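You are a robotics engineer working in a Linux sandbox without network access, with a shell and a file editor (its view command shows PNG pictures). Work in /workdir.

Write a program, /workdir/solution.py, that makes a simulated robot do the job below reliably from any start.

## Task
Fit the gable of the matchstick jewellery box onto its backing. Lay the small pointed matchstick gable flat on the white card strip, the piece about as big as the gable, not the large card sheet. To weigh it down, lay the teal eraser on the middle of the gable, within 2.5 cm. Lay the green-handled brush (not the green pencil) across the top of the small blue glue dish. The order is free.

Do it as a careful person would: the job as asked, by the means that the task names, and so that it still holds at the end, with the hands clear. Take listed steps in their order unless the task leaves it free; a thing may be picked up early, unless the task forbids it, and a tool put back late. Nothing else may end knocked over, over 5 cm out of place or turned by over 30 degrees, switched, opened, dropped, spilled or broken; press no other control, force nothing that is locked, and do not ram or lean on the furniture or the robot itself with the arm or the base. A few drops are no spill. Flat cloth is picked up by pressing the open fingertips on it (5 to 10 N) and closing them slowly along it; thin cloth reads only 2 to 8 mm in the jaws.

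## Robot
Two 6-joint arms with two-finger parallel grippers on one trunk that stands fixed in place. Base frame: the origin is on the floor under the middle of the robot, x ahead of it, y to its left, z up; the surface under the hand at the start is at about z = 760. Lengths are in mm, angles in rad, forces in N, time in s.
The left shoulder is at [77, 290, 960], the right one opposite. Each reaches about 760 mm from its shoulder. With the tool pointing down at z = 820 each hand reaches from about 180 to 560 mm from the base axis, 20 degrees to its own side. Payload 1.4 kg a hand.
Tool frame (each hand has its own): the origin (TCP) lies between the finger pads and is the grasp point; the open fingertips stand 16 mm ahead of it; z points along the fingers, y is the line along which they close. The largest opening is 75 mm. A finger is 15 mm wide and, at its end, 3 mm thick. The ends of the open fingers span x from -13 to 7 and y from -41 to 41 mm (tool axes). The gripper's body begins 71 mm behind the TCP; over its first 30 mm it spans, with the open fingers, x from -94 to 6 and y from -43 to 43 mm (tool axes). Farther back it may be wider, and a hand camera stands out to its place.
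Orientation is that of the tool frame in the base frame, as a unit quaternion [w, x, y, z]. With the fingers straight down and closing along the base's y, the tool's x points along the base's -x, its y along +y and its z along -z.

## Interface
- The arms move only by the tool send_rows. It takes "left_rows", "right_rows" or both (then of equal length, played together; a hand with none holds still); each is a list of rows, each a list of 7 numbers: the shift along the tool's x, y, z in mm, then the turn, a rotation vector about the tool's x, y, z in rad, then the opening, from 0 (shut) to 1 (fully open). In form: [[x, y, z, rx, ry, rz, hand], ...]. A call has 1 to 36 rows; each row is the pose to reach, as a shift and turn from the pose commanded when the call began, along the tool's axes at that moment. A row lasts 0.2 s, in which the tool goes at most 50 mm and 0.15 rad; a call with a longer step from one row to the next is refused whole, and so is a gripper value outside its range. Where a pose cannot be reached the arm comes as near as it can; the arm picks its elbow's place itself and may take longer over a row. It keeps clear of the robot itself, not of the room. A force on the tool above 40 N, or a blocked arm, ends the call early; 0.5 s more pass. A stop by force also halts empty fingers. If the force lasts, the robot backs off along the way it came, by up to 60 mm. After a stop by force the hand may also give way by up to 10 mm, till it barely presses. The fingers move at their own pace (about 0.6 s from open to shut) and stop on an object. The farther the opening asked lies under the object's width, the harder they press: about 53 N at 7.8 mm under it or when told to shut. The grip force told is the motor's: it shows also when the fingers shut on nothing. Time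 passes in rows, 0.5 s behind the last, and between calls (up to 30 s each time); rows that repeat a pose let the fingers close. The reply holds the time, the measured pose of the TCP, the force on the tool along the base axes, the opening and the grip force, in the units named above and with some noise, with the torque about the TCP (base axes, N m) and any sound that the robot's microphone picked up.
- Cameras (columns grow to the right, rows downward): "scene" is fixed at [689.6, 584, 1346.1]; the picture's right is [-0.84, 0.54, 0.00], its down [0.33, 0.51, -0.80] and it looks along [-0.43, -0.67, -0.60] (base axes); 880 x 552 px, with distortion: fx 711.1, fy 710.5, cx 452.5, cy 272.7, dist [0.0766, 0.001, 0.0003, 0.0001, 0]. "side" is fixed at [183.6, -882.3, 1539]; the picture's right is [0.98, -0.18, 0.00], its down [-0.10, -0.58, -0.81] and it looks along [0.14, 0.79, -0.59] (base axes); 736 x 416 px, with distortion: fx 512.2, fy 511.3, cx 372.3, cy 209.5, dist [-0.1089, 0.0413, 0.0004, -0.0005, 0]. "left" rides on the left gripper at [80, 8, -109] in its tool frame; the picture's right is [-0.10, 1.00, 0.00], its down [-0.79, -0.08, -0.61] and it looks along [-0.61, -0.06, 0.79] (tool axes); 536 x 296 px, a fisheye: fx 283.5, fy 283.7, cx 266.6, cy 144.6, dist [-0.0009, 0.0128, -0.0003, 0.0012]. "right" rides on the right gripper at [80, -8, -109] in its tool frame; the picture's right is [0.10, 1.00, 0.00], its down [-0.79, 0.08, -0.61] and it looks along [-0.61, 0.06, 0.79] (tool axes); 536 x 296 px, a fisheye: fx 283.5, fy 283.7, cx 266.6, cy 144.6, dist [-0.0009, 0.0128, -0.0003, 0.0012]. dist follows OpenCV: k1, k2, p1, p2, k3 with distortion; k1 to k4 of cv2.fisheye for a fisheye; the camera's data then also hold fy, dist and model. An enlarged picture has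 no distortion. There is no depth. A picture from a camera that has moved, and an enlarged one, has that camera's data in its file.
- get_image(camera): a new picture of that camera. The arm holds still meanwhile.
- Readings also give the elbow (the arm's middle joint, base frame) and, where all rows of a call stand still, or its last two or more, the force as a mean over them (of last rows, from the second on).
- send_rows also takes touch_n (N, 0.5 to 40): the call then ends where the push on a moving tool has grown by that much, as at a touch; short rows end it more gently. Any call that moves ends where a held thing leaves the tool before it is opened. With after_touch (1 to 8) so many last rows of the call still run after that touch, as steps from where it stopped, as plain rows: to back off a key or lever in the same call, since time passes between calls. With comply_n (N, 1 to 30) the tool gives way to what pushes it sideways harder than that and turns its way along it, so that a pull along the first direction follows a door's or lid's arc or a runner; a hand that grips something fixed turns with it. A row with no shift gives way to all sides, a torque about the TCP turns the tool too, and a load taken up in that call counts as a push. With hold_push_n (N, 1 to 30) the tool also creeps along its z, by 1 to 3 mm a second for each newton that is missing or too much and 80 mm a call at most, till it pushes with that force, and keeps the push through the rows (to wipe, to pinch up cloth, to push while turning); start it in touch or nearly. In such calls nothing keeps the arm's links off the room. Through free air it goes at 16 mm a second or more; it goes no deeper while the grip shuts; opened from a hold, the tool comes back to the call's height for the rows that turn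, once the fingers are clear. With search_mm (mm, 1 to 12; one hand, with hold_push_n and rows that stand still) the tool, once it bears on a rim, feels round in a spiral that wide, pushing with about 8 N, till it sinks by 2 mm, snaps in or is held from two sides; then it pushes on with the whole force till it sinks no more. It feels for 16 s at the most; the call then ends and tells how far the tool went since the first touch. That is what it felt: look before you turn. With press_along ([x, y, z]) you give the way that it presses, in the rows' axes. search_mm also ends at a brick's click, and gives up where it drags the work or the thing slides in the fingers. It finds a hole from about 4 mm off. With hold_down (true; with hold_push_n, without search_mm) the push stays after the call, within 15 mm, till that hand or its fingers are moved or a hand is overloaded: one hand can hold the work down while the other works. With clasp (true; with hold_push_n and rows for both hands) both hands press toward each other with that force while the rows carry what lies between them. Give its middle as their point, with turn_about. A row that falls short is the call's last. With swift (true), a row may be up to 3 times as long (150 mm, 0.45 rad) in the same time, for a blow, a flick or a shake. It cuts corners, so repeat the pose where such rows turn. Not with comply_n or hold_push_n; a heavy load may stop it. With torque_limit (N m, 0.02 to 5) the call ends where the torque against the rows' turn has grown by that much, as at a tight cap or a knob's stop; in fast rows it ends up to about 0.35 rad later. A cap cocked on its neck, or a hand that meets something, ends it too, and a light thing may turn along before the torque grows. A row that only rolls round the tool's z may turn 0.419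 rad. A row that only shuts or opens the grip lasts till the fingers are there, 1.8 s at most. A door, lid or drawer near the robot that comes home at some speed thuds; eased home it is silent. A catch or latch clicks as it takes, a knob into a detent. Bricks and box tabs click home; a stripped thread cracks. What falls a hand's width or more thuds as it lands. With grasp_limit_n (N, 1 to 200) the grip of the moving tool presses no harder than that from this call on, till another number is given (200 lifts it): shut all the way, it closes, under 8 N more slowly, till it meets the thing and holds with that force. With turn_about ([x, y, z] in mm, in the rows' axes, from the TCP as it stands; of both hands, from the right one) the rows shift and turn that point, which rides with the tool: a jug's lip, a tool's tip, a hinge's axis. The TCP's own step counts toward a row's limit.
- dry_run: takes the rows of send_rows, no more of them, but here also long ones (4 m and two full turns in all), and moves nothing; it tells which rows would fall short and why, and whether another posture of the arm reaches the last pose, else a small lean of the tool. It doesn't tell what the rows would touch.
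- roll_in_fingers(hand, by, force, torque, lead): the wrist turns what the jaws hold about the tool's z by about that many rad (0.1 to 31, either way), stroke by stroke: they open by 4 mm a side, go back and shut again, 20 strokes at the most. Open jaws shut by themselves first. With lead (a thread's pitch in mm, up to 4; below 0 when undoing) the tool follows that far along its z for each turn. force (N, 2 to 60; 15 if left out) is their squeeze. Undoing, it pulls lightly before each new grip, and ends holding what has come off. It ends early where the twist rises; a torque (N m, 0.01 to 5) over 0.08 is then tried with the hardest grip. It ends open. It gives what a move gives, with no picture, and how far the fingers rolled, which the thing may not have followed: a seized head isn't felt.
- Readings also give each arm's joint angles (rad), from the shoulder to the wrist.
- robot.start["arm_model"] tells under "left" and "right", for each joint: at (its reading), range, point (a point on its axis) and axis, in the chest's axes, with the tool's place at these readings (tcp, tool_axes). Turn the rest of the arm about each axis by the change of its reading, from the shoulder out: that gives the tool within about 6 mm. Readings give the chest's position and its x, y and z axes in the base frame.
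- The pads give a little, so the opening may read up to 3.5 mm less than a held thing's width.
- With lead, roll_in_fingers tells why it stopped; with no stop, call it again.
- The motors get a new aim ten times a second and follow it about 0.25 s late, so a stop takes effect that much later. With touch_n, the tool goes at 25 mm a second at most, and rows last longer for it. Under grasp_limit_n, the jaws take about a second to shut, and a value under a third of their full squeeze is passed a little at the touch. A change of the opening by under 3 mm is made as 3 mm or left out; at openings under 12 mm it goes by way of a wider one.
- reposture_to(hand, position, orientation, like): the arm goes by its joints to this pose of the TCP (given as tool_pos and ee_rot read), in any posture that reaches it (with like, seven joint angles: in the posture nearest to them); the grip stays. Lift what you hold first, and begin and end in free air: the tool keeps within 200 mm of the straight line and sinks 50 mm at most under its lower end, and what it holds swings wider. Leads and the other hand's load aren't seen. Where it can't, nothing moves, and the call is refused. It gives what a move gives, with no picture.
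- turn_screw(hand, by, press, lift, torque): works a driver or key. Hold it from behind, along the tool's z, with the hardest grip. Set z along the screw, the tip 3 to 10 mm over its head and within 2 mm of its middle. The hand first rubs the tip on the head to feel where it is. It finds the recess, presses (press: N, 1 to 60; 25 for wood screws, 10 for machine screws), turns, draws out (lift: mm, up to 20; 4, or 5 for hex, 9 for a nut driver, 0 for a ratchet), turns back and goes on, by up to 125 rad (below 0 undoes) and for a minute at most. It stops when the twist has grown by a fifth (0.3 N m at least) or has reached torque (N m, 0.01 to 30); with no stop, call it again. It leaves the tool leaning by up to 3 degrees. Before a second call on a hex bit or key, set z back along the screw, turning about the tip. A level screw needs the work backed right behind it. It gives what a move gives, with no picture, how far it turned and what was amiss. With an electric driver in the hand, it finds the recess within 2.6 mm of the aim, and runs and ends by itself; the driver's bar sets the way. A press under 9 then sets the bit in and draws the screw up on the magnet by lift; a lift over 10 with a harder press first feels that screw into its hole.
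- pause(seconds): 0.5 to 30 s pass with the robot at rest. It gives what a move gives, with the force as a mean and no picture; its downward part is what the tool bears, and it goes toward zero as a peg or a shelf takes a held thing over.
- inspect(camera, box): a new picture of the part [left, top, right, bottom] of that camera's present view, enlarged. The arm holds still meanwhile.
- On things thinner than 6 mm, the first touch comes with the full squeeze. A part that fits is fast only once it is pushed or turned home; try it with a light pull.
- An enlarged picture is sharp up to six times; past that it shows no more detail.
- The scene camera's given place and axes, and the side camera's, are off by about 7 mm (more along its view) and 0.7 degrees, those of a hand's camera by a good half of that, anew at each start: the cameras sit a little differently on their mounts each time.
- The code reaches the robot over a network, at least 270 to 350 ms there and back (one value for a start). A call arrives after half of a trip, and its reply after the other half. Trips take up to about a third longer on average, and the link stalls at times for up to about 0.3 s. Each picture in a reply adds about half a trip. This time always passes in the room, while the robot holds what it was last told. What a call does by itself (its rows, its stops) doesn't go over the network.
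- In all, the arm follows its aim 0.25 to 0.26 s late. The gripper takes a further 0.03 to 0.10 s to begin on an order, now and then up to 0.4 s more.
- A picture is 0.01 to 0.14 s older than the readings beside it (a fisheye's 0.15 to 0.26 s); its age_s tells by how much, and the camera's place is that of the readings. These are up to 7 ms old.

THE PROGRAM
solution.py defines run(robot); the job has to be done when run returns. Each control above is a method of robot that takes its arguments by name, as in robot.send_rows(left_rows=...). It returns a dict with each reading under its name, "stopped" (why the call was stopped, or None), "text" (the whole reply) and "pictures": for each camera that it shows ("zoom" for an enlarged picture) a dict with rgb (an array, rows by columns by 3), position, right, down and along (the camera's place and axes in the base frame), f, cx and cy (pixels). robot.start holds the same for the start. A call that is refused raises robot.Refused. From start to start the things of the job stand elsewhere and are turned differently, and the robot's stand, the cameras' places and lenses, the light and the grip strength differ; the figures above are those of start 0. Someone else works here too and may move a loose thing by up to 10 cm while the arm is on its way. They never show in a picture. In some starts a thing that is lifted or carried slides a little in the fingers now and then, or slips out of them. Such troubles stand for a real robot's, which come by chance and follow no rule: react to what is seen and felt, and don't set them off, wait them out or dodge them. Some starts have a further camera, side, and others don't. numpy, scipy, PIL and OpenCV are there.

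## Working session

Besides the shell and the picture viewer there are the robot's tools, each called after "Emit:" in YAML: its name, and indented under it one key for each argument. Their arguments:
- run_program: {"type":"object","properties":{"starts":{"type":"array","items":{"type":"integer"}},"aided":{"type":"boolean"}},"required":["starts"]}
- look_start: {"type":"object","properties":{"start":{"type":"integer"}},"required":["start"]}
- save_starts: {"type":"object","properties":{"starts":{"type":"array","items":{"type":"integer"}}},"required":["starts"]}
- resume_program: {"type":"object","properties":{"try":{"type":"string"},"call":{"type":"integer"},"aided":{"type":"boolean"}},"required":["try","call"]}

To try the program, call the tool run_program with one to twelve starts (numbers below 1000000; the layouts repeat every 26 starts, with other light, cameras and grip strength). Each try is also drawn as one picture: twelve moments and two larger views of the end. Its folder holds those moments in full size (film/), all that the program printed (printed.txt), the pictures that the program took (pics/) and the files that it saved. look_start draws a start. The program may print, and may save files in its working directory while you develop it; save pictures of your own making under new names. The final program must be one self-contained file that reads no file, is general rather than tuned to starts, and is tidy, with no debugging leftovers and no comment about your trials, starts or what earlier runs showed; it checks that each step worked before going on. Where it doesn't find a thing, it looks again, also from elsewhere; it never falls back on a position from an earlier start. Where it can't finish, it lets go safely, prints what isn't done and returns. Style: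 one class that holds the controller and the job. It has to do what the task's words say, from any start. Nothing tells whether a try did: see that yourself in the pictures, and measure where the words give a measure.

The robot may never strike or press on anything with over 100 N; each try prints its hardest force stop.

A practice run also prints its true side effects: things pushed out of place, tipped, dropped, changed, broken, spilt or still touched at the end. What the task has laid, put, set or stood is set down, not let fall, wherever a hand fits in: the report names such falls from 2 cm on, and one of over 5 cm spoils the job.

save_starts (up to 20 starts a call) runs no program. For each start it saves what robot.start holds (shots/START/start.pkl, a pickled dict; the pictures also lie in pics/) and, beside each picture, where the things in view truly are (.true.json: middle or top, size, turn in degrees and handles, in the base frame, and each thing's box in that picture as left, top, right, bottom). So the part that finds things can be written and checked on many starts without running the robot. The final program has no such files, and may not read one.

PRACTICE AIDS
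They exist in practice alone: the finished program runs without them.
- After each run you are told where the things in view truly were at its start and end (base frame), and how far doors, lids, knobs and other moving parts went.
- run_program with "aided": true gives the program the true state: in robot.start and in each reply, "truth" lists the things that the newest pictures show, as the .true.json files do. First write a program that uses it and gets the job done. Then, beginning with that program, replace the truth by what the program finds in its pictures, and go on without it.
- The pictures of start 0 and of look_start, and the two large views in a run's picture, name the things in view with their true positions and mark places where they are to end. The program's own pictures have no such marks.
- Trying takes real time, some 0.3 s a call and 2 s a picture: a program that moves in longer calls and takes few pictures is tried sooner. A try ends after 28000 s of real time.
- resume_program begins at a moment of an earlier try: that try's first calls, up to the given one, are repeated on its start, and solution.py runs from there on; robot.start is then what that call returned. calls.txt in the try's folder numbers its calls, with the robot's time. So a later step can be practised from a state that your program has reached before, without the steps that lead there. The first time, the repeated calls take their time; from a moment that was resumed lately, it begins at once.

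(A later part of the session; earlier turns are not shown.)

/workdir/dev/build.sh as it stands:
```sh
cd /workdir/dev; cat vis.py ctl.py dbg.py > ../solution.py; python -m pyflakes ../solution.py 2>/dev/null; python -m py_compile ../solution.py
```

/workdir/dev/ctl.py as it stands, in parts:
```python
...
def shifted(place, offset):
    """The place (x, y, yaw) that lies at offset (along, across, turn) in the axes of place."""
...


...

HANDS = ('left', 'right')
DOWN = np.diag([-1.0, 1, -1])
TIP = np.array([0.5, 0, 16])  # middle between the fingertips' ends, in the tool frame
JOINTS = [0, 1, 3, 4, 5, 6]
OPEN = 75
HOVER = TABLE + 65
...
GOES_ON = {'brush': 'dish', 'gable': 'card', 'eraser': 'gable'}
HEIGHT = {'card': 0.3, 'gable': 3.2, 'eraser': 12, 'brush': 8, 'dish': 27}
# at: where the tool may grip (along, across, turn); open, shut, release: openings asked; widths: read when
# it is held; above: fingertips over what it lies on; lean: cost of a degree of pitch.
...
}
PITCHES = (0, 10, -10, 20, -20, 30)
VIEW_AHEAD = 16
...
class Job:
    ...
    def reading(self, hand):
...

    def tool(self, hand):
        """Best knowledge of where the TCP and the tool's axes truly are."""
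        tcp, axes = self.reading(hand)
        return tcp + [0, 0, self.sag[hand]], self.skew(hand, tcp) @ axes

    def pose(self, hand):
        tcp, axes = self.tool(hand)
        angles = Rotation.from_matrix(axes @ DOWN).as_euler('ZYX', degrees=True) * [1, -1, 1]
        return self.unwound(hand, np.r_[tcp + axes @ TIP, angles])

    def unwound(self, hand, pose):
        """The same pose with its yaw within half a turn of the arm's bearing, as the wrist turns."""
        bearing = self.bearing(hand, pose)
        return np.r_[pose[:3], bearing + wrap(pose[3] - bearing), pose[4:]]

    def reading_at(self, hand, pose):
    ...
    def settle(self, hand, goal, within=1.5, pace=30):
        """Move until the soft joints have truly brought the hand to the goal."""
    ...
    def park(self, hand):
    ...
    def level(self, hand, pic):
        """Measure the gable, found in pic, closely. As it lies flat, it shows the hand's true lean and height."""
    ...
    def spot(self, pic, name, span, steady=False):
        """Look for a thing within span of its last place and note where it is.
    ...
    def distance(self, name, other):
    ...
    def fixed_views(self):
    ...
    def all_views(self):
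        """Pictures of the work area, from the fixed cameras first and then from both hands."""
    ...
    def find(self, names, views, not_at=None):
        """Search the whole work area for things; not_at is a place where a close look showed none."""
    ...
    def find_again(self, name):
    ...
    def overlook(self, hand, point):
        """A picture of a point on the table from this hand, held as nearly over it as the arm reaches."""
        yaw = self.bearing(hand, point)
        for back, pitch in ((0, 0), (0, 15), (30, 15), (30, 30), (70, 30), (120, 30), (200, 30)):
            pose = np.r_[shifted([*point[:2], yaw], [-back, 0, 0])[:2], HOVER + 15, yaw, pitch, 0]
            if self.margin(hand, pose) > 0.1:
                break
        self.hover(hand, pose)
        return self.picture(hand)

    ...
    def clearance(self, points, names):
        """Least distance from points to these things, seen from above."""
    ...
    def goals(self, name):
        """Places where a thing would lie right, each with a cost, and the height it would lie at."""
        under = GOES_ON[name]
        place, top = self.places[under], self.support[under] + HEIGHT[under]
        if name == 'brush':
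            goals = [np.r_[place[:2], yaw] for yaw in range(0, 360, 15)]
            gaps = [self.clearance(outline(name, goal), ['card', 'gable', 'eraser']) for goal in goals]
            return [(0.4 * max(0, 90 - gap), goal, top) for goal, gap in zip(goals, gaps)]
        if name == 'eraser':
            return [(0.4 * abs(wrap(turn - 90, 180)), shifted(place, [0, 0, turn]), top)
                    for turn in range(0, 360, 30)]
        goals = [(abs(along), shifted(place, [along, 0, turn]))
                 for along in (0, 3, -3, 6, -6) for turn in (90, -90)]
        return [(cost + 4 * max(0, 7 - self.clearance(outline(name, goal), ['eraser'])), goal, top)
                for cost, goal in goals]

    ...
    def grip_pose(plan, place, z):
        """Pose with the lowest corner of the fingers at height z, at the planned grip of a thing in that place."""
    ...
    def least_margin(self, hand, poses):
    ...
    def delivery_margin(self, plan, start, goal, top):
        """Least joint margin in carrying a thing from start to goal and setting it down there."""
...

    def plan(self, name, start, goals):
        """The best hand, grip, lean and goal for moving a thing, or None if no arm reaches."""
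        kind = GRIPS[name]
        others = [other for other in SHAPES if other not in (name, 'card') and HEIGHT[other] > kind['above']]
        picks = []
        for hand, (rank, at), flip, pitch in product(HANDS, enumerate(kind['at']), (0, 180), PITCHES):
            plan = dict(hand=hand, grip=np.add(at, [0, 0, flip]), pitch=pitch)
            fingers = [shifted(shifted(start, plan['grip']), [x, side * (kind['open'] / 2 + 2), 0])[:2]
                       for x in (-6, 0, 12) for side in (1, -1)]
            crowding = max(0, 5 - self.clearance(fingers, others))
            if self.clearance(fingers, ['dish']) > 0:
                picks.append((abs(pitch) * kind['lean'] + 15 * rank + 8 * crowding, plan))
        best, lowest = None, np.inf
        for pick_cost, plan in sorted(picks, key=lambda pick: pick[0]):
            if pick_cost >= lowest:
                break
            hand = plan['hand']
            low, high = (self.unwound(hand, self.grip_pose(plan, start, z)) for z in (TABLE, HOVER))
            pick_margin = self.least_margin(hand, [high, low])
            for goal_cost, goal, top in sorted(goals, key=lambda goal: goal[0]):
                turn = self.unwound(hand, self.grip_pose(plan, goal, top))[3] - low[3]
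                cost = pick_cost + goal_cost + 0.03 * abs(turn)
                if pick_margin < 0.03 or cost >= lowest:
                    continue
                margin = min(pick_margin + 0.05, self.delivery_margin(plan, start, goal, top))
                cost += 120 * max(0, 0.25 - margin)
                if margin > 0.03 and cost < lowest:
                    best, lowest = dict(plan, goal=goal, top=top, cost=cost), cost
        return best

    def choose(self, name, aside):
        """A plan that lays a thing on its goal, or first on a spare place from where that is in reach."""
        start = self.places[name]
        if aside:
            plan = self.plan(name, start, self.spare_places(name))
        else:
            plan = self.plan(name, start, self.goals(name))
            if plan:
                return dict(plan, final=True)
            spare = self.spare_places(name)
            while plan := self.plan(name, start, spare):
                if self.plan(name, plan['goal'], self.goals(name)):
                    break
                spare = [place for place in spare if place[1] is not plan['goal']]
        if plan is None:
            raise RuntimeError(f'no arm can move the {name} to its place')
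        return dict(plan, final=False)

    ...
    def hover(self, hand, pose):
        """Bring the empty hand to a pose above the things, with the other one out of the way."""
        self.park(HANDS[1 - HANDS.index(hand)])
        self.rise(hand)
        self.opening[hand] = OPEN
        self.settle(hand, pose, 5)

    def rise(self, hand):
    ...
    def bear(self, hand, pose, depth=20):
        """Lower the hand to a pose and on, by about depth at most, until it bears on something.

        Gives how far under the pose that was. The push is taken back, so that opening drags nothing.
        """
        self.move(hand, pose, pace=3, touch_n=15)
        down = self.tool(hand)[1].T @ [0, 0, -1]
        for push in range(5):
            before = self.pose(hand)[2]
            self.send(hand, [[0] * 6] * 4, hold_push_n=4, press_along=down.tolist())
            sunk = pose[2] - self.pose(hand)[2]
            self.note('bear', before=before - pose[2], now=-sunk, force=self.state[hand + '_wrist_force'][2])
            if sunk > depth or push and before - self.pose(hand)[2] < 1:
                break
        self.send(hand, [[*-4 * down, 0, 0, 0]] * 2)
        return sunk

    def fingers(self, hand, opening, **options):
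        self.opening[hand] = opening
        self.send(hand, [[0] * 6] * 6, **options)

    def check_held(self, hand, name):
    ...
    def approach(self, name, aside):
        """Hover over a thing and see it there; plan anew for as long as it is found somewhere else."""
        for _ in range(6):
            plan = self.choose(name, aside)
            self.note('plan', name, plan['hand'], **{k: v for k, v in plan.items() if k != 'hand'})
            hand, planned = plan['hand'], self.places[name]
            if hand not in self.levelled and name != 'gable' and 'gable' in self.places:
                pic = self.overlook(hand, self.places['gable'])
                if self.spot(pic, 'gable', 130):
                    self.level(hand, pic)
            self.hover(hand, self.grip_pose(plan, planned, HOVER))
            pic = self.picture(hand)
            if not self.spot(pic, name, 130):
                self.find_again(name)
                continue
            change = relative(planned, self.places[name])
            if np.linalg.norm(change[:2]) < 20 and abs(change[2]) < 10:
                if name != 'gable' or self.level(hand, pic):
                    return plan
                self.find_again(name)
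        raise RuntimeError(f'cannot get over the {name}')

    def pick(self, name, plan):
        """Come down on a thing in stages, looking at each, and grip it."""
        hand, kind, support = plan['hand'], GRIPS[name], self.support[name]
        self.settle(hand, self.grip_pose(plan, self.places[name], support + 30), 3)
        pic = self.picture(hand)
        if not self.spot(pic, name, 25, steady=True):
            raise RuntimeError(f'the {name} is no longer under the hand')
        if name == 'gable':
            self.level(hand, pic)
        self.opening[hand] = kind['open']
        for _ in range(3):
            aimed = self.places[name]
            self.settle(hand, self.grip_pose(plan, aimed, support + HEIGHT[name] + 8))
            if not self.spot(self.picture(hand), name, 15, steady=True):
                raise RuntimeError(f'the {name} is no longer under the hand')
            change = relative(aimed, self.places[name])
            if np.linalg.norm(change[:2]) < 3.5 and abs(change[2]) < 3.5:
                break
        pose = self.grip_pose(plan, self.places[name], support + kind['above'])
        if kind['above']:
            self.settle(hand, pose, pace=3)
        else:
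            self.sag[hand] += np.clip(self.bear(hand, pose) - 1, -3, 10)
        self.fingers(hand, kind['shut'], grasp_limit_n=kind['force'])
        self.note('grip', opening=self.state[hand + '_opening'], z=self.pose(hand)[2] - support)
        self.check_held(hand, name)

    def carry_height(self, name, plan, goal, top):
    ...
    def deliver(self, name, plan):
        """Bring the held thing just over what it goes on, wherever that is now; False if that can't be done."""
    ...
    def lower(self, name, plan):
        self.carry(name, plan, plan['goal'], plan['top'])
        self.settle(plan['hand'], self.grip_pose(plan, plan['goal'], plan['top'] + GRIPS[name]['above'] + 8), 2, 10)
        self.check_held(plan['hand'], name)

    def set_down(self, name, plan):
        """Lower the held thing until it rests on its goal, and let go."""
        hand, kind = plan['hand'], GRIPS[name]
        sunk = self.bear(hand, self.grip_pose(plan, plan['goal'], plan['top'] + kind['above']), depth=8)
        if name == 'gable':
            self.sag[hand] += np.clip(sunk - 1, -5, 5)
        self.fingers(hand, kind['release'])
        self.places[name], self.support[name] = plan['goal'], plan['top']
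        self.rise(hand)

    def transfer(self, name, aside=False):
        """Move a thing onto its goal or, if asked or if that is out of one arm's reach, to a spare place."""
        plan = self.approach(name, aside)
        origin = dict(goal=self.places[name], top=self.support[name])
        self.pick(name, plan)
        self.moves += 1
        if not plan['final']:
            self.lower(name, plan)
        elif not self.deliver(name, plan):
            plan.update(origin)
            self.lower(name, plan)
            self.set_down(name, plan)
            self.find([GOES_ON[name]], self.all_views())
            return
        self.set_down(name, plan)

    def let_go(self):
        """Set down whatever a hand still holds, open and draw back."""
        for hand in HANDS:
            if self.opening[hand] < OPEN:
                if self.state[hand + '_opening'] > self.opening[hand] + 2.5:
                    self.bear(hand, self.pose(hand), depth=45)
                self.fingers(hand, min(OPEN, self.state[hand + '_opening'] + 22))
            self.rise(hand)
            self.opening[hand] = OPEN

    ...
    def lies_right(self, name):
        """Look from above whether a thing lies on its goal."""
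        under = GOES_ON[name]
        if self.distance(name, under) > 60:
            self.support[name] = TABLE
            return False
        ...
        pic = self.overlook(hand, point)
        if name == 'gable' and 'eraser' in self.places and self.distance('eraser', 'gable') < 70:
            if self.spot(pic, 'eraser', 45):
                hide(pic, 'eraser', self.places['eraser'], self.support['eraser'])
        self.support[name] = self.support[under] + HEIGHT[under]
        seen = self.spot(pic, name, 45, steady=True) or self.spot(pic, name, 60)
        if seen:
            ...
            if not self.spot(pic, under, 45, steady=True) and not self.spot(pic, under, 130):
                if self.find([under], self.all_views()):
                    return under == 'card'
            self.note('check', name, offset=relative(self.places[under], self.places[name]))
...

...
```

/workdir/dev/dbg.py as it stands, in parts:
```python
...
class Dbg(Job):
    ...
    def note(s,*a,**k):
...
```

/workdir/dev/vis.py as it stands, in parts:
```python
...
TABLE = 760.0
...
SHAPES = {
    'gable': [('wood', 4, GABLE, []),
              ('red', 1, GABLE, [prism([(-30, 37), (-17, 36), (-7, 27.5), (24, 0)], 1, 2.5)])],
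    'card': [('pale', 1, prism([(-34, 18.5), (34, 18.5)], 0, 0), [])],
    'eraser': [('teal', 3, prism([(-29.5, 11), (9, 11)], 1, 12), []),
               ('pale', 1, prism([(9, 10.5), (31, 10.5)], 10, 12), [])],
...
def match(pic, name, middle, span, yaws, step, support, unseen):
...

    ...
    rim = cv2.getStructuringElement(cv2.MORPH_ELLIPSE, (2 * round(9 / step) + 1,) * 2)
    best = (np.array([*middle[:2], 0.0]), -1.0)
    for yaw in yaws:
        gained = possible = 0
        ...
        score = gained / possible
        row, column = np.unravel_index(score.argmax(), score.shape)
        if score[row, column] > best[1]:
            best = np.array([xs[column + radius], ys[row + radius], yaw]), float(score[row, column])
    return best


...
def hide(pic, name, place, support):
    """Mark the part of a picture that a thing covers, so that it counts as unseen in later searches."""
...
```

View /workdir/dev/a.png

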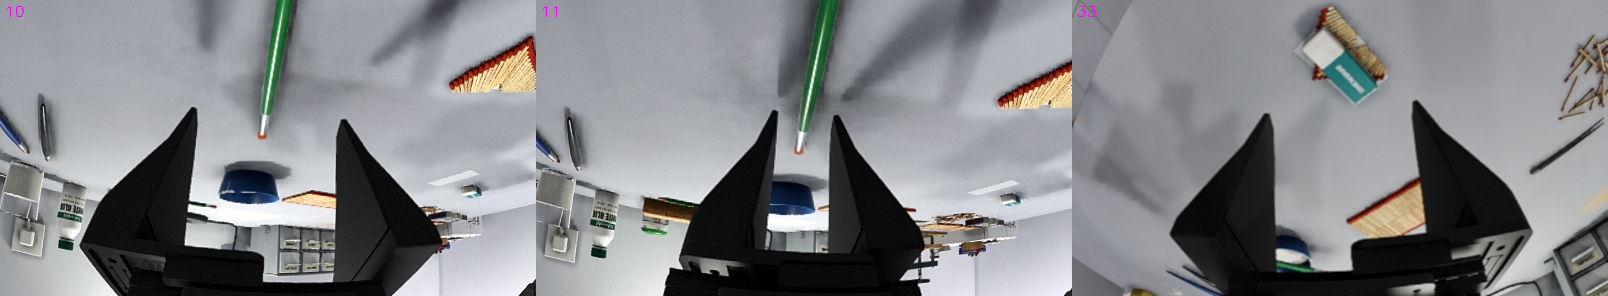

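```bash
cd /workdir/dev; cp ctl.py ctl_v1.py; python - <<'E'
s=open('ctl.py').read()
def rep(a,b):
    global s
    assert s.count(a)==1,(s.count(a),a)
    s=s.replace(a,b)
a=s.index("# at: where the tool may grip"); b=s.index("PITCHES =")
s=s[:a]+'''# at: where the tool may grip (along, across, turn), with the opening to come down with and a cost;
# shut, release: openings asked; widths: read when it is held; above: fingertips over what it lies on;
# lean: cost of a degree of pitch.
GRIPS = {
    'gable': dict(at=[((5.8, 0.9, 90), 64, 0), ((-0.5, -10.6, 140), 75, 25), ((0.1, 12.1, 41), 75, 25)],
                  shut=40, release=75, widths=(44, 64), force=12, above=0, lean=2),
    'eraser': dict(at=[((0, 0, 0), 42, 0)], shut=0, release=52, widths=(8, 26), force=15, above=5, lean=0.7),
    'brush': dict(at=[((along, 0, 0), 28, abs(along - 4)) for along in (4, -14, 26, -30)],
                  shut=0, release=34, widths=(3, 11), force=20, above=0, lean=0.3),
}
'''+s[b:]
rep('''        tcp, axes = self.reading(hand)
        rows = []
        for share in np.arange(1, count + 1) / count:
            to, turned = self.reading_at(hand, start + way * share)
            rows.append([*axes.T @ (to - tcp), *Rotation.from_matrix(axes.T @ turned).as_rotvec()])
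        return self.send(hand, rows + rows[-1:] * hold, **options)

    def send(self, hand, rows, **options):
        rows = [[*map(float, row), self.opening[hand] / OPEN] for row in rows]
        self.state = self.robot.send_rows(**{hand + '_rows': rows}, **options)
        return self.state
''','''        steps = self.steps(hand, np.linspace(start, start + way, count + 1)[1:])
        return self.send(hand, steps + steps[-1:] * hold, **options)

    def steps(self, hand, poses):
        """Poses as shifts and turns of the tool from where it is."""
        tcp, axes = self.reading(hand)
        return [[*axes.T @ (to - tcp), *Rotation.from_matrix(axes.T @ turned).as_rotvec()]
                for to, turned in (self.reading_at(hand, pose) for pose in poses)]

    def rows(self, hand, steps):
        return {hand + '_rows': [[*map(float, step), self.opening[hand] / OPEN] for step in steps]}

    def send(self, hand, steps, **options):
        self.state = self.robot.send_rows(**self.rows(hand, steps), **options)
        return self.state

    def reaches(self, hand, poses):
        """Whether the arm can go through these poses without meeting the robot itself."""
        self.park(OTHER[hand])
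        corners = [self.pose(hand), *(self.unwound(hand, pose) for pose in poses)]
        way = np.concatenate([np.linspace(a, b, 5)[1:] for a, b in zip(corners, corners[1:])])
        reply = self.robot.dry_run(**self.rows(hand, self.steps(hand, way)))
        if 'fall short' in reply['text']: self.note('DRY', reply['text'][:150])
        return 'fall short' not in reply['text']
''')
rep("HANDS = ('left', 'right')\n","HANDS = ('left', 'right')\nOTHER = {'left': 'right', 'right': 'left'}\n")
rep("self.park(HANDS[1 - HANDS.index(hand)])","self.park(OTHER[hand])")
rep("((0, 0), (0, 15), (30, 15), (30, 30), (70, 30), (120, 30), (200, 30))","((20, 0), (30, 15), (50, 30), (80, 30), (120, 30), (200, 30))")
rep("""        goals = [(abs(along), shifted(place, [along, 0, turn]))
""","""        goals = [(abs(along), shifted(shifted(place, [along, 0, turn]), [-2.5, 0, 0]))
""")
a=s.index("    def plan(self, name, start, goals):"); b=s.index("    def choose(")
s=s[:a]+'''    def grips(self, name, start):
        """The ways to grip a thing, the best first."""
        kind = GRIPS[name]
        others = [other for other in SHAPES if other not in (name, 'card') and HEIGHT[other] > kind['above']]
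        plans = []
        for hand, (at, opening, cost), flip, pitch in product(HANDS, kind['at'], (0, 180), PITCHES):
            grip = np.add(at, [0, 0, flip])
            fingers = [shifted(shifted(start, grip), [x, side * (opening / 2 + 2), 0])[:2]
                       for x in (-6, 0, 12) for side in (1, -1)]
            cost += abs(pitch) * kind['lean'] + 8 * max(0, 5 - self.clearance(fingers, others))
            if self.clearance(fingers, ['dish']) > 0:
                plans.append(dict(hand=hand, grip=grip, opening=opening, pitch=pitch, cost=cost))
        return sorted(plans, key=lambda plan: plan['cost'])

    def plan(self, name, start, goals):
        """The best hand, grip, lean and goal for moving a thing, or None if no arm reaches."""
        best = dict(cost=np.inf)
        for plan in self.grips(name, start):
            if plan['cost'] >= best['cost']:
                break
            hand, found = plan['hand'], best
            low, high = (self.unwound(hand, self.grip_pose(plan, start, z)) for z in (TABLE - 8, HOVER))
            pick_margin = self.least_margin(hand, [high, low])
            for goal_cost, goal, top in sorted(goals, key=lambda goal: goal[0]):
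                turn = self.unwound(hand, self.grip_pose(plan, goal, top))[3] - low[3]
                cost = plan['cost'] + goal_cost + 0.03 * abs(turn)
                if pick_margin < 0.03 or cost >= found['cost']:
                    continue
                margin = min(pick_margin + 0.05, self.delivery_margin(plan, start, goal, top))
                cost += 120 * max(0, 0.25 - margin)
                if margin > 0.03 and cost < found['cost']:
                    found = dict(plan, goal=goal, top=top, cost=cost)
            if found is not best and self.reaches(hand, [high, low, self.grip_pose(plan, found['goal'], found['top'])]):
                best = found
        return best if 'goal' in best else None

'''+s[b:]
rep("""            if hand not in self.levelled and name != 'gable' and 'gable' in self.places:
                pic = self.overlook(hand, self.places['gable'])
                if self.spot(pic, 'gable', 130):
                    self.level(hand, pic)
""","""            for _ in range(2):
                if hand not in self.levelled and name != 'gable' and 'gable' in self.places:
                    pic = self.overlook(hand, self.places['gable'])
                    if self.spot(pic, 'gable', 130):
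                        self.level(hand, pic)
""")
rep("""            if np.linalg.norm(change[:2]) < 20 and abs(change[2]) < 10:
                if name != 'gable' or self.level(hand, pic):
                    return plan
                self.find_again(name)
""","""            if np.linalg.norm(change[:2]) > 20 or abs(change[2]) > 10:
                continue
            if name == 'gable' and not self.level(hand, pic):
                self.find_again(name)
            elif self.reaches(hand, [self.grip_pose(plan, self.places[name], TABLE - 5)]):
                return plan
""")
rep("self.opening[hand] = kind['open']","self.opening[hand] = plan['opening']")
rep("""        pose = self.grip_pose(plan, self.places[name], support + kind['above'])
        if kind['above']:
            self.settle(hand, pose, pace=3)
        else:
            self.sag[hand] += np.clip(self.bear(hand, pose) - 1, -3, 10)
        self.fingers(hand, kind['shut'], grasp_limit_n=kind['force'])
        self.note('grip', opening=self.state[hand + '_opening'], z=self.pose(hand)[2] - support)
        self.check_held(hand, name)
""","""        sunk = self.bear(hand, self.grip_pose(plan, self.places[name], support))
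        self.ease(hand, kind['above'])
        self.fingers(hand, kind['shut'], grasp_limit_n=kind['force'])
        self.note('grip', opening=self.state[hand + '_opening'], sunk=sunk, z=self.pose(hand)[2] - support)
        self.check_held(hand, name)
        self.sag[hand] += sunk - 1
""")
rep("""    def fingers(self, hand, opening, **options):""","""    def ease(self, hand, height):
        \"\"\"Raise the hand by small steps until it has truly risen by about that height.\"\"\"
        goal = self.pose(hand)[2] + height
        for _ in range(8):
            missing = goal - self.pose(hand)[2]
            if missing < 0.7:
                break
            self.send(hand, [[*self.tool(hand)[1].T @ [0, 0, max(2, missing)], 0, 0, 0]] * 2)

    def fingers(self, hand, opening, **options):""")
rep("plan['top'] + GRIPS[name]['above'] + 8), 2, 10)","plan['top'] + GRIPS[name]['above'] + 10), 2, 10)")
a=s.index("    def set_down(self"); b=s.index("    def let_go(")
s=s[:a]+'''    def set_down(self, name, plan):
        """Lower the held thing onto its goal and let go, unless it is not felt to rest at that height."""
        hand, kind = plan['hand'], GRIPS[name]
        sunk = self.bear(hand, self.grip_pose(plan, plan['goal'], plan['top'] + kind['above']), depth=14)
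        if abs(sunk) > 14:
            return False
        if name == 'gable':
            self.sag[hand] += np.clip(sunk - 1, -5, 5)
            self.ease(hand, 2)
        self.note('release', sunk=sunk, z=self.pose(hand)[2] - plan['top'])
        self.fingers(hand, kind['release'])
        self.places[name], self.support[name] = plan['goal'], plan['top']
        self.rise(hand)
        return True

    def transfer(self, name, aside=False):
        """Move a thing onto its goal or, if asked or if that is out of one arm's reach, to a spare place.

        Where the goal is not found under the hand, the thing is laid back where it came from.
        """
        plan = self.approach(name, aside)
        origin = dict(goal=self.places[name], top=self.support[name])
        self.pick(name, plan)
        self.moves += 1
        if not plan['final']:
            self.lower(name, plan)
        if (not plan['final'] or self.deliver(name, plan)) and self.set_down(name, plan):
            return
        plan.update(origin)
        self.lower(name, plan)
        if not self.set_down(name, plan):
            raise RuntimeError(f'the {name} does not rest where it came from')
        self.find([GOES_ON[name]], self.all_views())

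'''+s[b:]
rep("""        if name == 'gable' and 'eraser' in self.places and self.distance('eraser', 'gable') < 70:
            if self.spot(pic, 'eraser', 45):
                hide(pic, 'eraser', self.places['eraser'], self.support['eraser'])
""","""        covered = name == 'gable' and 'eraser' in self.places and self.distance('eraser', 'gable') < 70
        if covered and self.spot(pic, 'eraser', 45):
            hide(pic, 'eraser', self.places['eraser'], self.support['eraser'])
""")
rep("if self.find([under], self.all_views()):\n                    return under","if self.find([under], self.fixed_views() if covered else self.all_views()):\n                    return under")
open('ctl.py','w').write(s)
s=open('vis.py').read()
rep("""    best = (np.array([*middle[:2], 0.0]), -1.0)
""","""    remote = np.add.outer(*(np.linspace(-1, 1, 2 * n + 1) ** 2 for n in reach[::-1]))
    results = []
""")
rep("""        row, column = np.unravel_index(score.argmax(), score.shape)
        if score[row, column] > best[1]:
            best = np.array([xs[column + radius], ys[row + radius], yaw]), float(score[row, column])
    return best
""","""        merit = score - 0.03 * remote
        row, column = np.unravel_index(merit.argmax(), merit.shape)
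        results.append((merit.max(), np.array([xs[column + radius], ys[row + radius], yaw]), score[row, column]))
    return max(results, key=lambda result: result[0])[1:]
""")
open('vis.py','w').write(s)
E
sh build.sh
cat > sm.sh <<'E'
for d in /workdir/runs/$1_start*; do echo "== $d"; grep "plan\|check\|grip \|release\|STOP\|SHORT\|UNSET\|PRINT [^D]\|DRY\|SOUND" $d/notes.txt | sed 's/ top=.*cost/ cost/; s/ final=1.0//' | cut -c1-${2:-120} | head -${3:-30}; done
E
```

```text
(no output)
```

Emit:
run_program:
  starts: [17,12,23,14]

```text
start 17: the program ran to its end; ended at 226 s after 158 calls; force stops 0; side effects: none; picture: runs/014_start17/film.png
truly, at the start (base frame, mm): matchstick gable middle [240.0, 68.0, 762.0], turned -30.0 degrees; card strip middle [350.0, 50.0, 760.0], its own corners [[314.0, 64.0, 760.0], [318.0, 27.0, 760.0], [386.0, 35.0, 760.0], [382.0, 72.0, 760.0]], 100% lying open; eraser middle [333.0, 166.0, 766.0], turned -90.0 degrees; glue brush middle [370.0, -246.0, 764.0], turned -7.0 degrees; glue dish middle [545.0, -237.0, 773.0], turned 9.0 degrees; long matchstick panel middle [538.0, 12.0, 763.0], turned -90.0 degrees; varnish brush middle [552.0, -394.0, 766.0], turned -4.0 degrees; match middle [466.0, 251.0, 761.0], turned -66.0 degrees; match middle [480.0, 240.0, 761.0], turned -71.0 degrees; match middle [476.0, 256.0, 764.0], turned 33.0 degrees; match middle [506.0, 224.0, 761.0], turned -43.0 degrees; match middle [486.0, 268.0, 761.0], turned 113.0 degrees; match middle [471.0, 286.0, 761.0], turned -92.0 degrees; match middle [486.0, 273.0, 764.0], turned 7.0 degrees; paint brush middle [546.0, -443.0, 765.0], turned 7.0 degrees; match middle [524.0, 240.0, 761.0], turned 106.0 degrees
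truly, at the end (base frame, mm): matchstick gable middle [348.0, 47.0, 762.0], turned -96.0 degrees; card strip middle [350.0, 48.0, 760.0], its own corners [[315.0, 64.0, 760.0], [318.0, 27.0, 760.0], [386.0, 33.0, 760.0], [382.0, 70.0, 760.0]], 100% lying open; eraser middle [351.0, 45.0, 769.0], turned 7.0 degrees; glue brush middle [552.0, -236.0, 790.0], turned 4.0 degrees; glue dish middle [545.0, -237.0, 773.0], turned 9.0 degrees; match middle [466.0, 326.0, 761.0], turned -88.0 degrees; match middle [471.0, 286.0, 761.0], turned -92.0 degrees; match middle [485.0, 324.0, 764.0], turned 64.0 degrees; match middle [486.0, 315.0, 764.0], turned 65.0 degrees; match middle [483.0, 301.0, 761.0], turned -79.0 degrees; match middle [466.0, 251.0, 761.0], turned -66.0 degrees; match middle [476.0, 256.0, 764.0], turned 33.0 degrees; match middle [494.0, 327.0, 761.0], turned 94.0 degrees; match middle [486.0, 273.0, 764.0], turned 7.0 degrees; match middle [486.0, 268.0, 761.0], turned 113.0 degrees; matchbox middle [495.0, 395.0, 767.0], turned 8.0 degrees

start 12: the program ran to its end; ended at 270 s after 190 calls; force stops 0; side effects: none; picture: runs/014_start12/film.png
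truly, at the start (base frame, mm): matchstick gable middle [447.0, -52.0, 762.0], turned 70.0 degrees; card strip middle [400.0, 50.0, 760.0], its own corners [[364.0, 64.0, 760.0], [368.0, 27.0, 760.0], [436.0, 35.0, 760.0], [432.0, 72.0, 760.0]], 100% lying open; eraser middle [361.0, 116.0, 766.0], turned -90.0 degrees; glue brush middle [332.0, -205.0, 764.0], turned 129.0 degrees; glue dish middle [595.0, -216.0, 773.0], turned 170.0 degrees; long matchstick panel middle [588.0, 12.0, 763.0], turned -90.0 degrees; match middle [516.0, 251.0, 761.0], turned -66.0 degrees; match middle [526.0, 256.0, 764.0], turned 33.0 degrees; match middle [521.0, 286.0, 761.0], turned -92.0 degrees; match middle [536.0, 273.0, 764.0], turned 7.0 degrees; match middle [587.0, 224.0, 761.0], turned -114.0 degrees; match middle [578.0, 247.0, 764.0], turned 84.0 degrees; match middle [533.0, 301.0, 761.0], turned -79.0 degrees; match middle [516.0, 326.0, 761.0], turned -88.0 degrees; match middle [563.0, 286.0, 764.0], turned 23.0 degrees; match middle [536.0, 315.0, 764.0], turned 65.0 degrees
truly, at the end (base frame, mm): matchstick gable middle [403.0, 50.0, 762.0], turned 84.0 degrees; card strip middle [403.0, 51.0, 760.0], its own corners [[367.0, 66.0, 760.0], [371.0, 29.0, 760.0], [439.0, 37.0, 760.0], [434.0, 74.0, 760.0]], 100% lying open; eraser middle [400.0, 46.0, 769.0], turned 9.0 degrees; glue brush middle [608.0, -219.0, 790.0], turned 146.0 degrees; glue dish middle [598.0, -216.0, 773.0], turned 170.0 degrees; match middle [516.0, 326.0, 761.0], turned -88.0 degrees; match middle [521.0, 286.0, 761.0], turned -92.0 degrees; match middle [535.0, 324.0, 764.0], turned 64.0 degrees; match middle [516.0, 251.0, 761.0], turned -66.0 degrees; match middle [536.0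, 315.0, 764.0], turned 65.0 degrees; match middle [533.0, 301.0, 761.0], turned -79.0 degrees; match middle [526.0, 256.0, 764.0], turned 33.0 degrees; match middle [544.0, 327.0, 761.0], turned 94.0 degrees; match middle [536.0, 273.0, 764.0], turned 7.0 degrees; match middle [536.0, 268.0, 761.0], turned 113.0 degrees; matchbox middle [545.0, 395.0, 767.0], turned 8.0 degrees
truly, parts that move: blue matchbox tray slides from 0 (shut) to 40 (open) mm: 0 at the start, 0 to 0 on the way, 0 at the end

start 23: the program ran to its end; ended at 233 s after 159 calls; force stops 0; side effects: none; picture: runs/014_start23/film.png
truly, at the start (base frame, mm): matchstick gable middle [400.0, -124.0, 762.0], turned 55.0 degrees; card strip middle [450.0, 100.0, 760.0], its own corners [[414.0, 114.0, 760.0], [418.0, 78.0, 760.0], [486.0, 86.0, 760.0], [482.0, 122.0, 760.0]], 100% lying open; eraser middle [453.0, 32.0, 766.0], turned -90.0 degrees; glue brush middle [439.0, -29.0, 764.0], turned 7.0 degrees; glue dish middle [558.0, -123.0, 773.0], turned -28.0 degrees; varnish brush middle [652.0, -344.0, 766.0], turned -4.0 degrees; paint brush middle [646.0, -393.0, 765.0], turned 7.0 degrees; long matchstick panel middle [638.0, 62.0, 763.0], turned -90.0 degrees; match middle [566.0, 301.0, 761.0], turned -66.0 degrees
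truly, at the end (base frame, mm): matchstick gable middle [452.0, 102.0, 762.0], turned 85.0 degrees; card strip middle [446.0, 106.0, 760.0], its own corners [[410.0, 121.0, 760.0], [413.0, 84.0, 760.0], [481.0, 90.0, 760.0], [478.0, 127.0, 760.0]], 100% lying open; eraser middle [450.0, 100.0, 769.0], turned 9.0 degrees; glue brush middle [560.0, -132.0, 790.0], turned 60.0 degrees; glue dish middle [558.0, -123.0, 773.0], turned -27.0 degrees; match middle [566.0, 376.0, 761.0], turned -88.0 degrees; match middle [566.0, 301.0, 761.0], turned -66.0 degrees; match middle [571.0, 336.0, 761.0], turned -92.0 degrees; match middle [576.0, 306.0, 764.0], turned 33.0 degrees; match middle [583.0, 351.0, 761.0], turned -79.0 degrees; match middle [580.0, 290.0, 761.0], turned -71.0 degrees; match middle [586.0, 323.0, 764.0], turned 7.0 degrees; match middle [585.0, 374.0, 764.0], turned 65.0 degrees; match middle [586.0, 319.0, 761.0], turned 113.0 degrees; match middle [586.0, 365.0, 764.0], turned 65.0 degrees; match middle [594.0, 377.0, 761.0], turned 94.0 degrees
truly, parts that move: tweezer leg turns from 0 (shut) to 4 (open) degrees: -0 at the start, -0 to -0 on the way, -0 at the end

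start 14: the program ran to its end; ended at 252 s after 158 calls; force stops 0; side effects: none; picture: runs/014_start14/film.png
truly, at the start (base frame, mm): matchstick gable middle [276.0, 12.0, 762.0], turned -14.0 degrees; card strip middle [400.0, 150.0, 760.0], its own corners [[364.0, 164.0, 760.0], [369.0, 127.0, 760.0], [436.0, 135.0, 760.0], [432.0, 172.0, 760.0]], 100% lying open; eraser middle [348.0, 170.0, 766.0], turned -90.0 degrees; glue brush middle [405.0, -119.0, 764.0], turned -84.0 degrees; glue dish middle [538.0, -135.0, 774.0], turned 95.0 degrees; long matchstick panel middle [588.0, 112.0, 763.0], turned -90.0 degrees; match middle [516.0, 351.0, 761.0], turned -66.0 degrees; match middle [530.0, 340.0, 761.0], turned -71.0 degrees; match middle [556.0, 324.0, 761.0], turned -43.0 degrees
truly, at the end (base frame, mm): matchstick gable middle [405.0, 150.0, 762.0], turned 85.0 degrees; card strip middle [400.0, 153.0, 760.0], its own corners [[364.0, 168.0, 760.0], [368.0, 131.0, 760.0], [436.0, 138.0, 760.0], [432.0, 175.0, 760.0]], 100% lying open; eraser middle [401.0, 147.0, 769.0], turned -175.0 degrees; glue brush middle [543.0, -132.0, 791.0], turned -92.0 degrees; glue dish middle [538.0, -135.0, 774.0], turned 95.0 degrees; match middle [516.0, 351.0, 761.0], turned -66.0 degrees; match middle [526.0, 356.0, 764.0], turned 33.0 degrees; match middle [521.0, 386.0, 761.0], turned -92.0 degrees; match middle [530.0, 340.0, 761.0], turned -71.0 degrees; match middle [516.0, 426.0, 761.0], turned -88.0 degrees; match middle [536.0, 368.0, 761.0], turned 113.0 degrees; match middle [536.0, 373.0, 764.0], turned 7.0 degrees; match middle [533.0, 401.0, 761.0], turned -79.0 degrees; match middle [536.0, 415.0, 764.0],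 turned 65.0 degrees; match middle [535.0, 424.0, 764.0], turned 64.0 degrees; match middle [552.0, 387.0, 761.0], turned 91.0 degrees
truly, parts that move: blue matchbox tray slides from 0 (shut) to 40 (open) mm: 0 at the start, 0 to 0 on the way, 0 at the end; green matchbox tray slides from 0 (shut) to 40 (open) mm: 0 at the start, 0 to 0 on the way, 0 at the end; tweezer leg turns from 0 (shut) to 4 (open) degrees: -0 at the start, -0 to -0 on the way, -0 at the end
```

```bash
cd /workdir/dev; sh sm.sh 014 115 16
```

```text
== /workdir/runs/014_start12
7 p4 plan brush right grip=[  4.   0. 180.] opening=28.0 pitch=30.0 cost=9.63 goal=[ 597. -214.  150.] top=787.0
21 p7 DRY right hand would fall short: row 4, 5, 6, 7, 8, 9, 10 (row 4: joint 6 at its end (1 is at the shoulder); 
21 p7 DRY right hand would fall short: row 4, 5, 6, 7, 8, 9, 10 (row 4: joint 6 at its end (1 is at the shoulder); 
21 p7 plan brush right grip=[  4.   0. 180.] opening=28.0 pitch=30.0 cost=9.54 goal=[ 597. -214.  150.] top=787.0
50 p11 grip opening=6.8 sunk=0.5 z=1.96
77 p14 release sunk=1.79 z=1.41
86 p15 check brush offset=[  -1.1   10.  -107. ]
90 p15 plan gable right grip=[ 0.1 12.1 41. ] opening=75.0 pitch=0.0 cost=25.32 goal=[400.3  49.5  97. ] top=760.3
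118 p20 grip opening=56.8 sunk=-0.94 z=0.74
171 p25 release sunk=0.7 z=0.8
185 p26 check gable offset=[-1.9 -2.2 90. ]
185 p26 plan eraser left grip=[0. 0. 0.] opening=42.0 pitch=0.0 cost=2.97 goal=[396.5  52.5 369. ] top=763.5
213 p31 grip opening=21.4 sunk=1.2 z=5.01
239 p33 release sunk=0.4 z=4.8
246 p34 check eraser offset=[ -2.3   1.8 -87. ]
255 p35 check brush offset=[ -4.2   7.5 -83. ]
== /workdir/runs/014_start14
8 p4 plan brush right grip=[4. 0. 0.] opening=28.0 pitch=-10.0 cost=4.2 goal=[ 542. -132.  270.] top=787.0
48 p9 grip opening=7.0 sunk=2.0 z=-0.56
74 p11 release sunk=0.19 z=1.25
85 p12 check brush offset=[  2.6   5.1 -11. ]
89 p12 plan gable left grip=[  5.8   0.9 270. ] opening=64.0 pitch=0.0 cost=2.92 goal=[405.3 147.5  97. ] top=760.3
116 p17 grip opening=49.7 sunk=0.38 z=-0.88
155 p19 release sunk=2.1 z=0.71
161 p20 check gable offset=[ 1.2 -5.7 91. ]
164 p21 check eraser offset=[ 29.2  49.8 173. ]
164 p21 plan eraser left grip=[  0.   0. 180.] opening=42.0 pitch=0.0 cost=2.83 goal=[399.9 149.5 188. ] top=763.5
198 p24 grip opening=21.4 sunk=1.49 z=2.8
222 p26 release sunk=1.11 z=4.09
230 p27 check eraser offset=[-1.6 -0.8 88. ]
238 p28 check brush offset=[ 0.4  5.2 13. ]
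246 p29 check gable offset=[ 1.6 -5.8 91. ]
248 p30 check eraser offset=[-0.7 -0.9 88. ]
== /workdir/runs/014_start17
7 p4 plan brush right grip=[4. 0. 0.] opening=28.0 pitch=30.0 cost=9.18 goal=[ 570. -209.    0.] top=787.0
21 p7 plan brush right grip=[4. 0. 0.] opening=28.0 pitch=20.0 cost=8.61 goal=[ 570. -209.    0.] top=787.0
43 p10 grip opening=6.7 sunk=3.83 z=-1.35
66 p13 release sunk=1.06 z=1.31
74 p14 check brush offset=[ -2.9   8.6 102. ]
78 p14 DRY left hand would fall short: row 6, 7, 8, 9 (row 6: the arm would meet the robot's body; short by 9.0 mm 
78 p14 plan gable left grip=[ 5.8  0.9 90. ] opening=64.0 pitch=0.0 cost=12.03 goal=[372.6  70.5 -82. ] top=760.3
92 p19 SHORT left pose=[244.3  63.8 763.3  73.4  -0.1   0. ]
100 p19 grip opening=49.6 sunk=-0.06 z=0.27
136 p22 release sunk=3.6 z=0.51
142 p23 check gable offset=[ -0.1   2.5 -88. ]
142 p23 plan eraser left grip=[0. 0. 0.] opening=42.0 pitch=0.0 cost=2.85 goal=[347.6  45.5   8. ] top=763.5
146 p24 plan eraser left grip=[0. 0. 0.] opening=42.0 pitch=0.0 cost=2.85 goal=[347.6  45.5   8. ] top=763.5
170 p27 grip opening=21.4 sunk=0.1 z=7.71
196 p29 release sunk=-0.1 z=5.4
204 p30 check eraser offset=[ 5.5 -0.7 91. ]
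== /workdir/runs/014_start23
9 p5 plan brush right grip=[4. 0. 0.] opening=28.0 pitch=30.0 cost=10.59 goal=[ 557. -126.   60.] top=787.0
37 p10 grip opening=6.8 sunk=-1.05 z=4.11
60 p12 release sunk=4.67 z=-1.46
69 p13 check brush offset=[  8.1  -0.2 138. ]
74 p13 plan gable left grip=[  5.8   0.9 270. ] opening=64.0 pitch=20.0 cost=42.61 goal=[454.3  89.5  96. ] top=760
101 p18 grip opening=49.4 sunk=1.42 z=0.95
137 p21 release sunk=4.29 z=1.49
144 p22 check gable offset=[ 3.8 -5.8 92. ]
144 p22 plan eraser left grip=[0. 0. 0.] opening=42.0 pitch=10.0 cost=9.88 goal=[449.8  99.5 367. ] top=763.5
176 p25 grip opening=21.3 sunk=-0.85 z=8.95
202 p27 release sunk=1.63 z=4.52
210 p28 check eraser offset=[  1.5  -0.2 -88. ]
218 p29 check brush offset=[  7.3   4.1 162. ]
227 p30 check gable offset=[ 3.2 -7.3 92. ]
229 p31 check eraser offset=[  1.1   0.4 -89. ]
```

```bash
cd /workdir/dev; python - <<'E'
s=open('ctl.py').read()
def rep(a,b):
    global s
    assert s.count(a)==1,(s.count(a),a)
    s=s.replace(a,b)
rep("self.note('bear', before=before - pose[2], now=-sunk, force=self.state[hand + '_wrist_force'][2])","self.note('bear', before=before - pose[2], now=(self.pose(hand) - self.unwound(hand, pose))[:4], force=self.state[hand + '_wrist_force'][2])")
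rep("self.note('release', sunk=sunk, z=self.pose(hand)[2] - plan['top'])","self.note('release', sunk=sunk, at=self.pose(hand)[:3] - self.grip_pose(plan, plan['goal'], plan['top'])[:3])")
open('ctl.py','w').write(s)
E
sh build.sh
```

```text
(no output)
```

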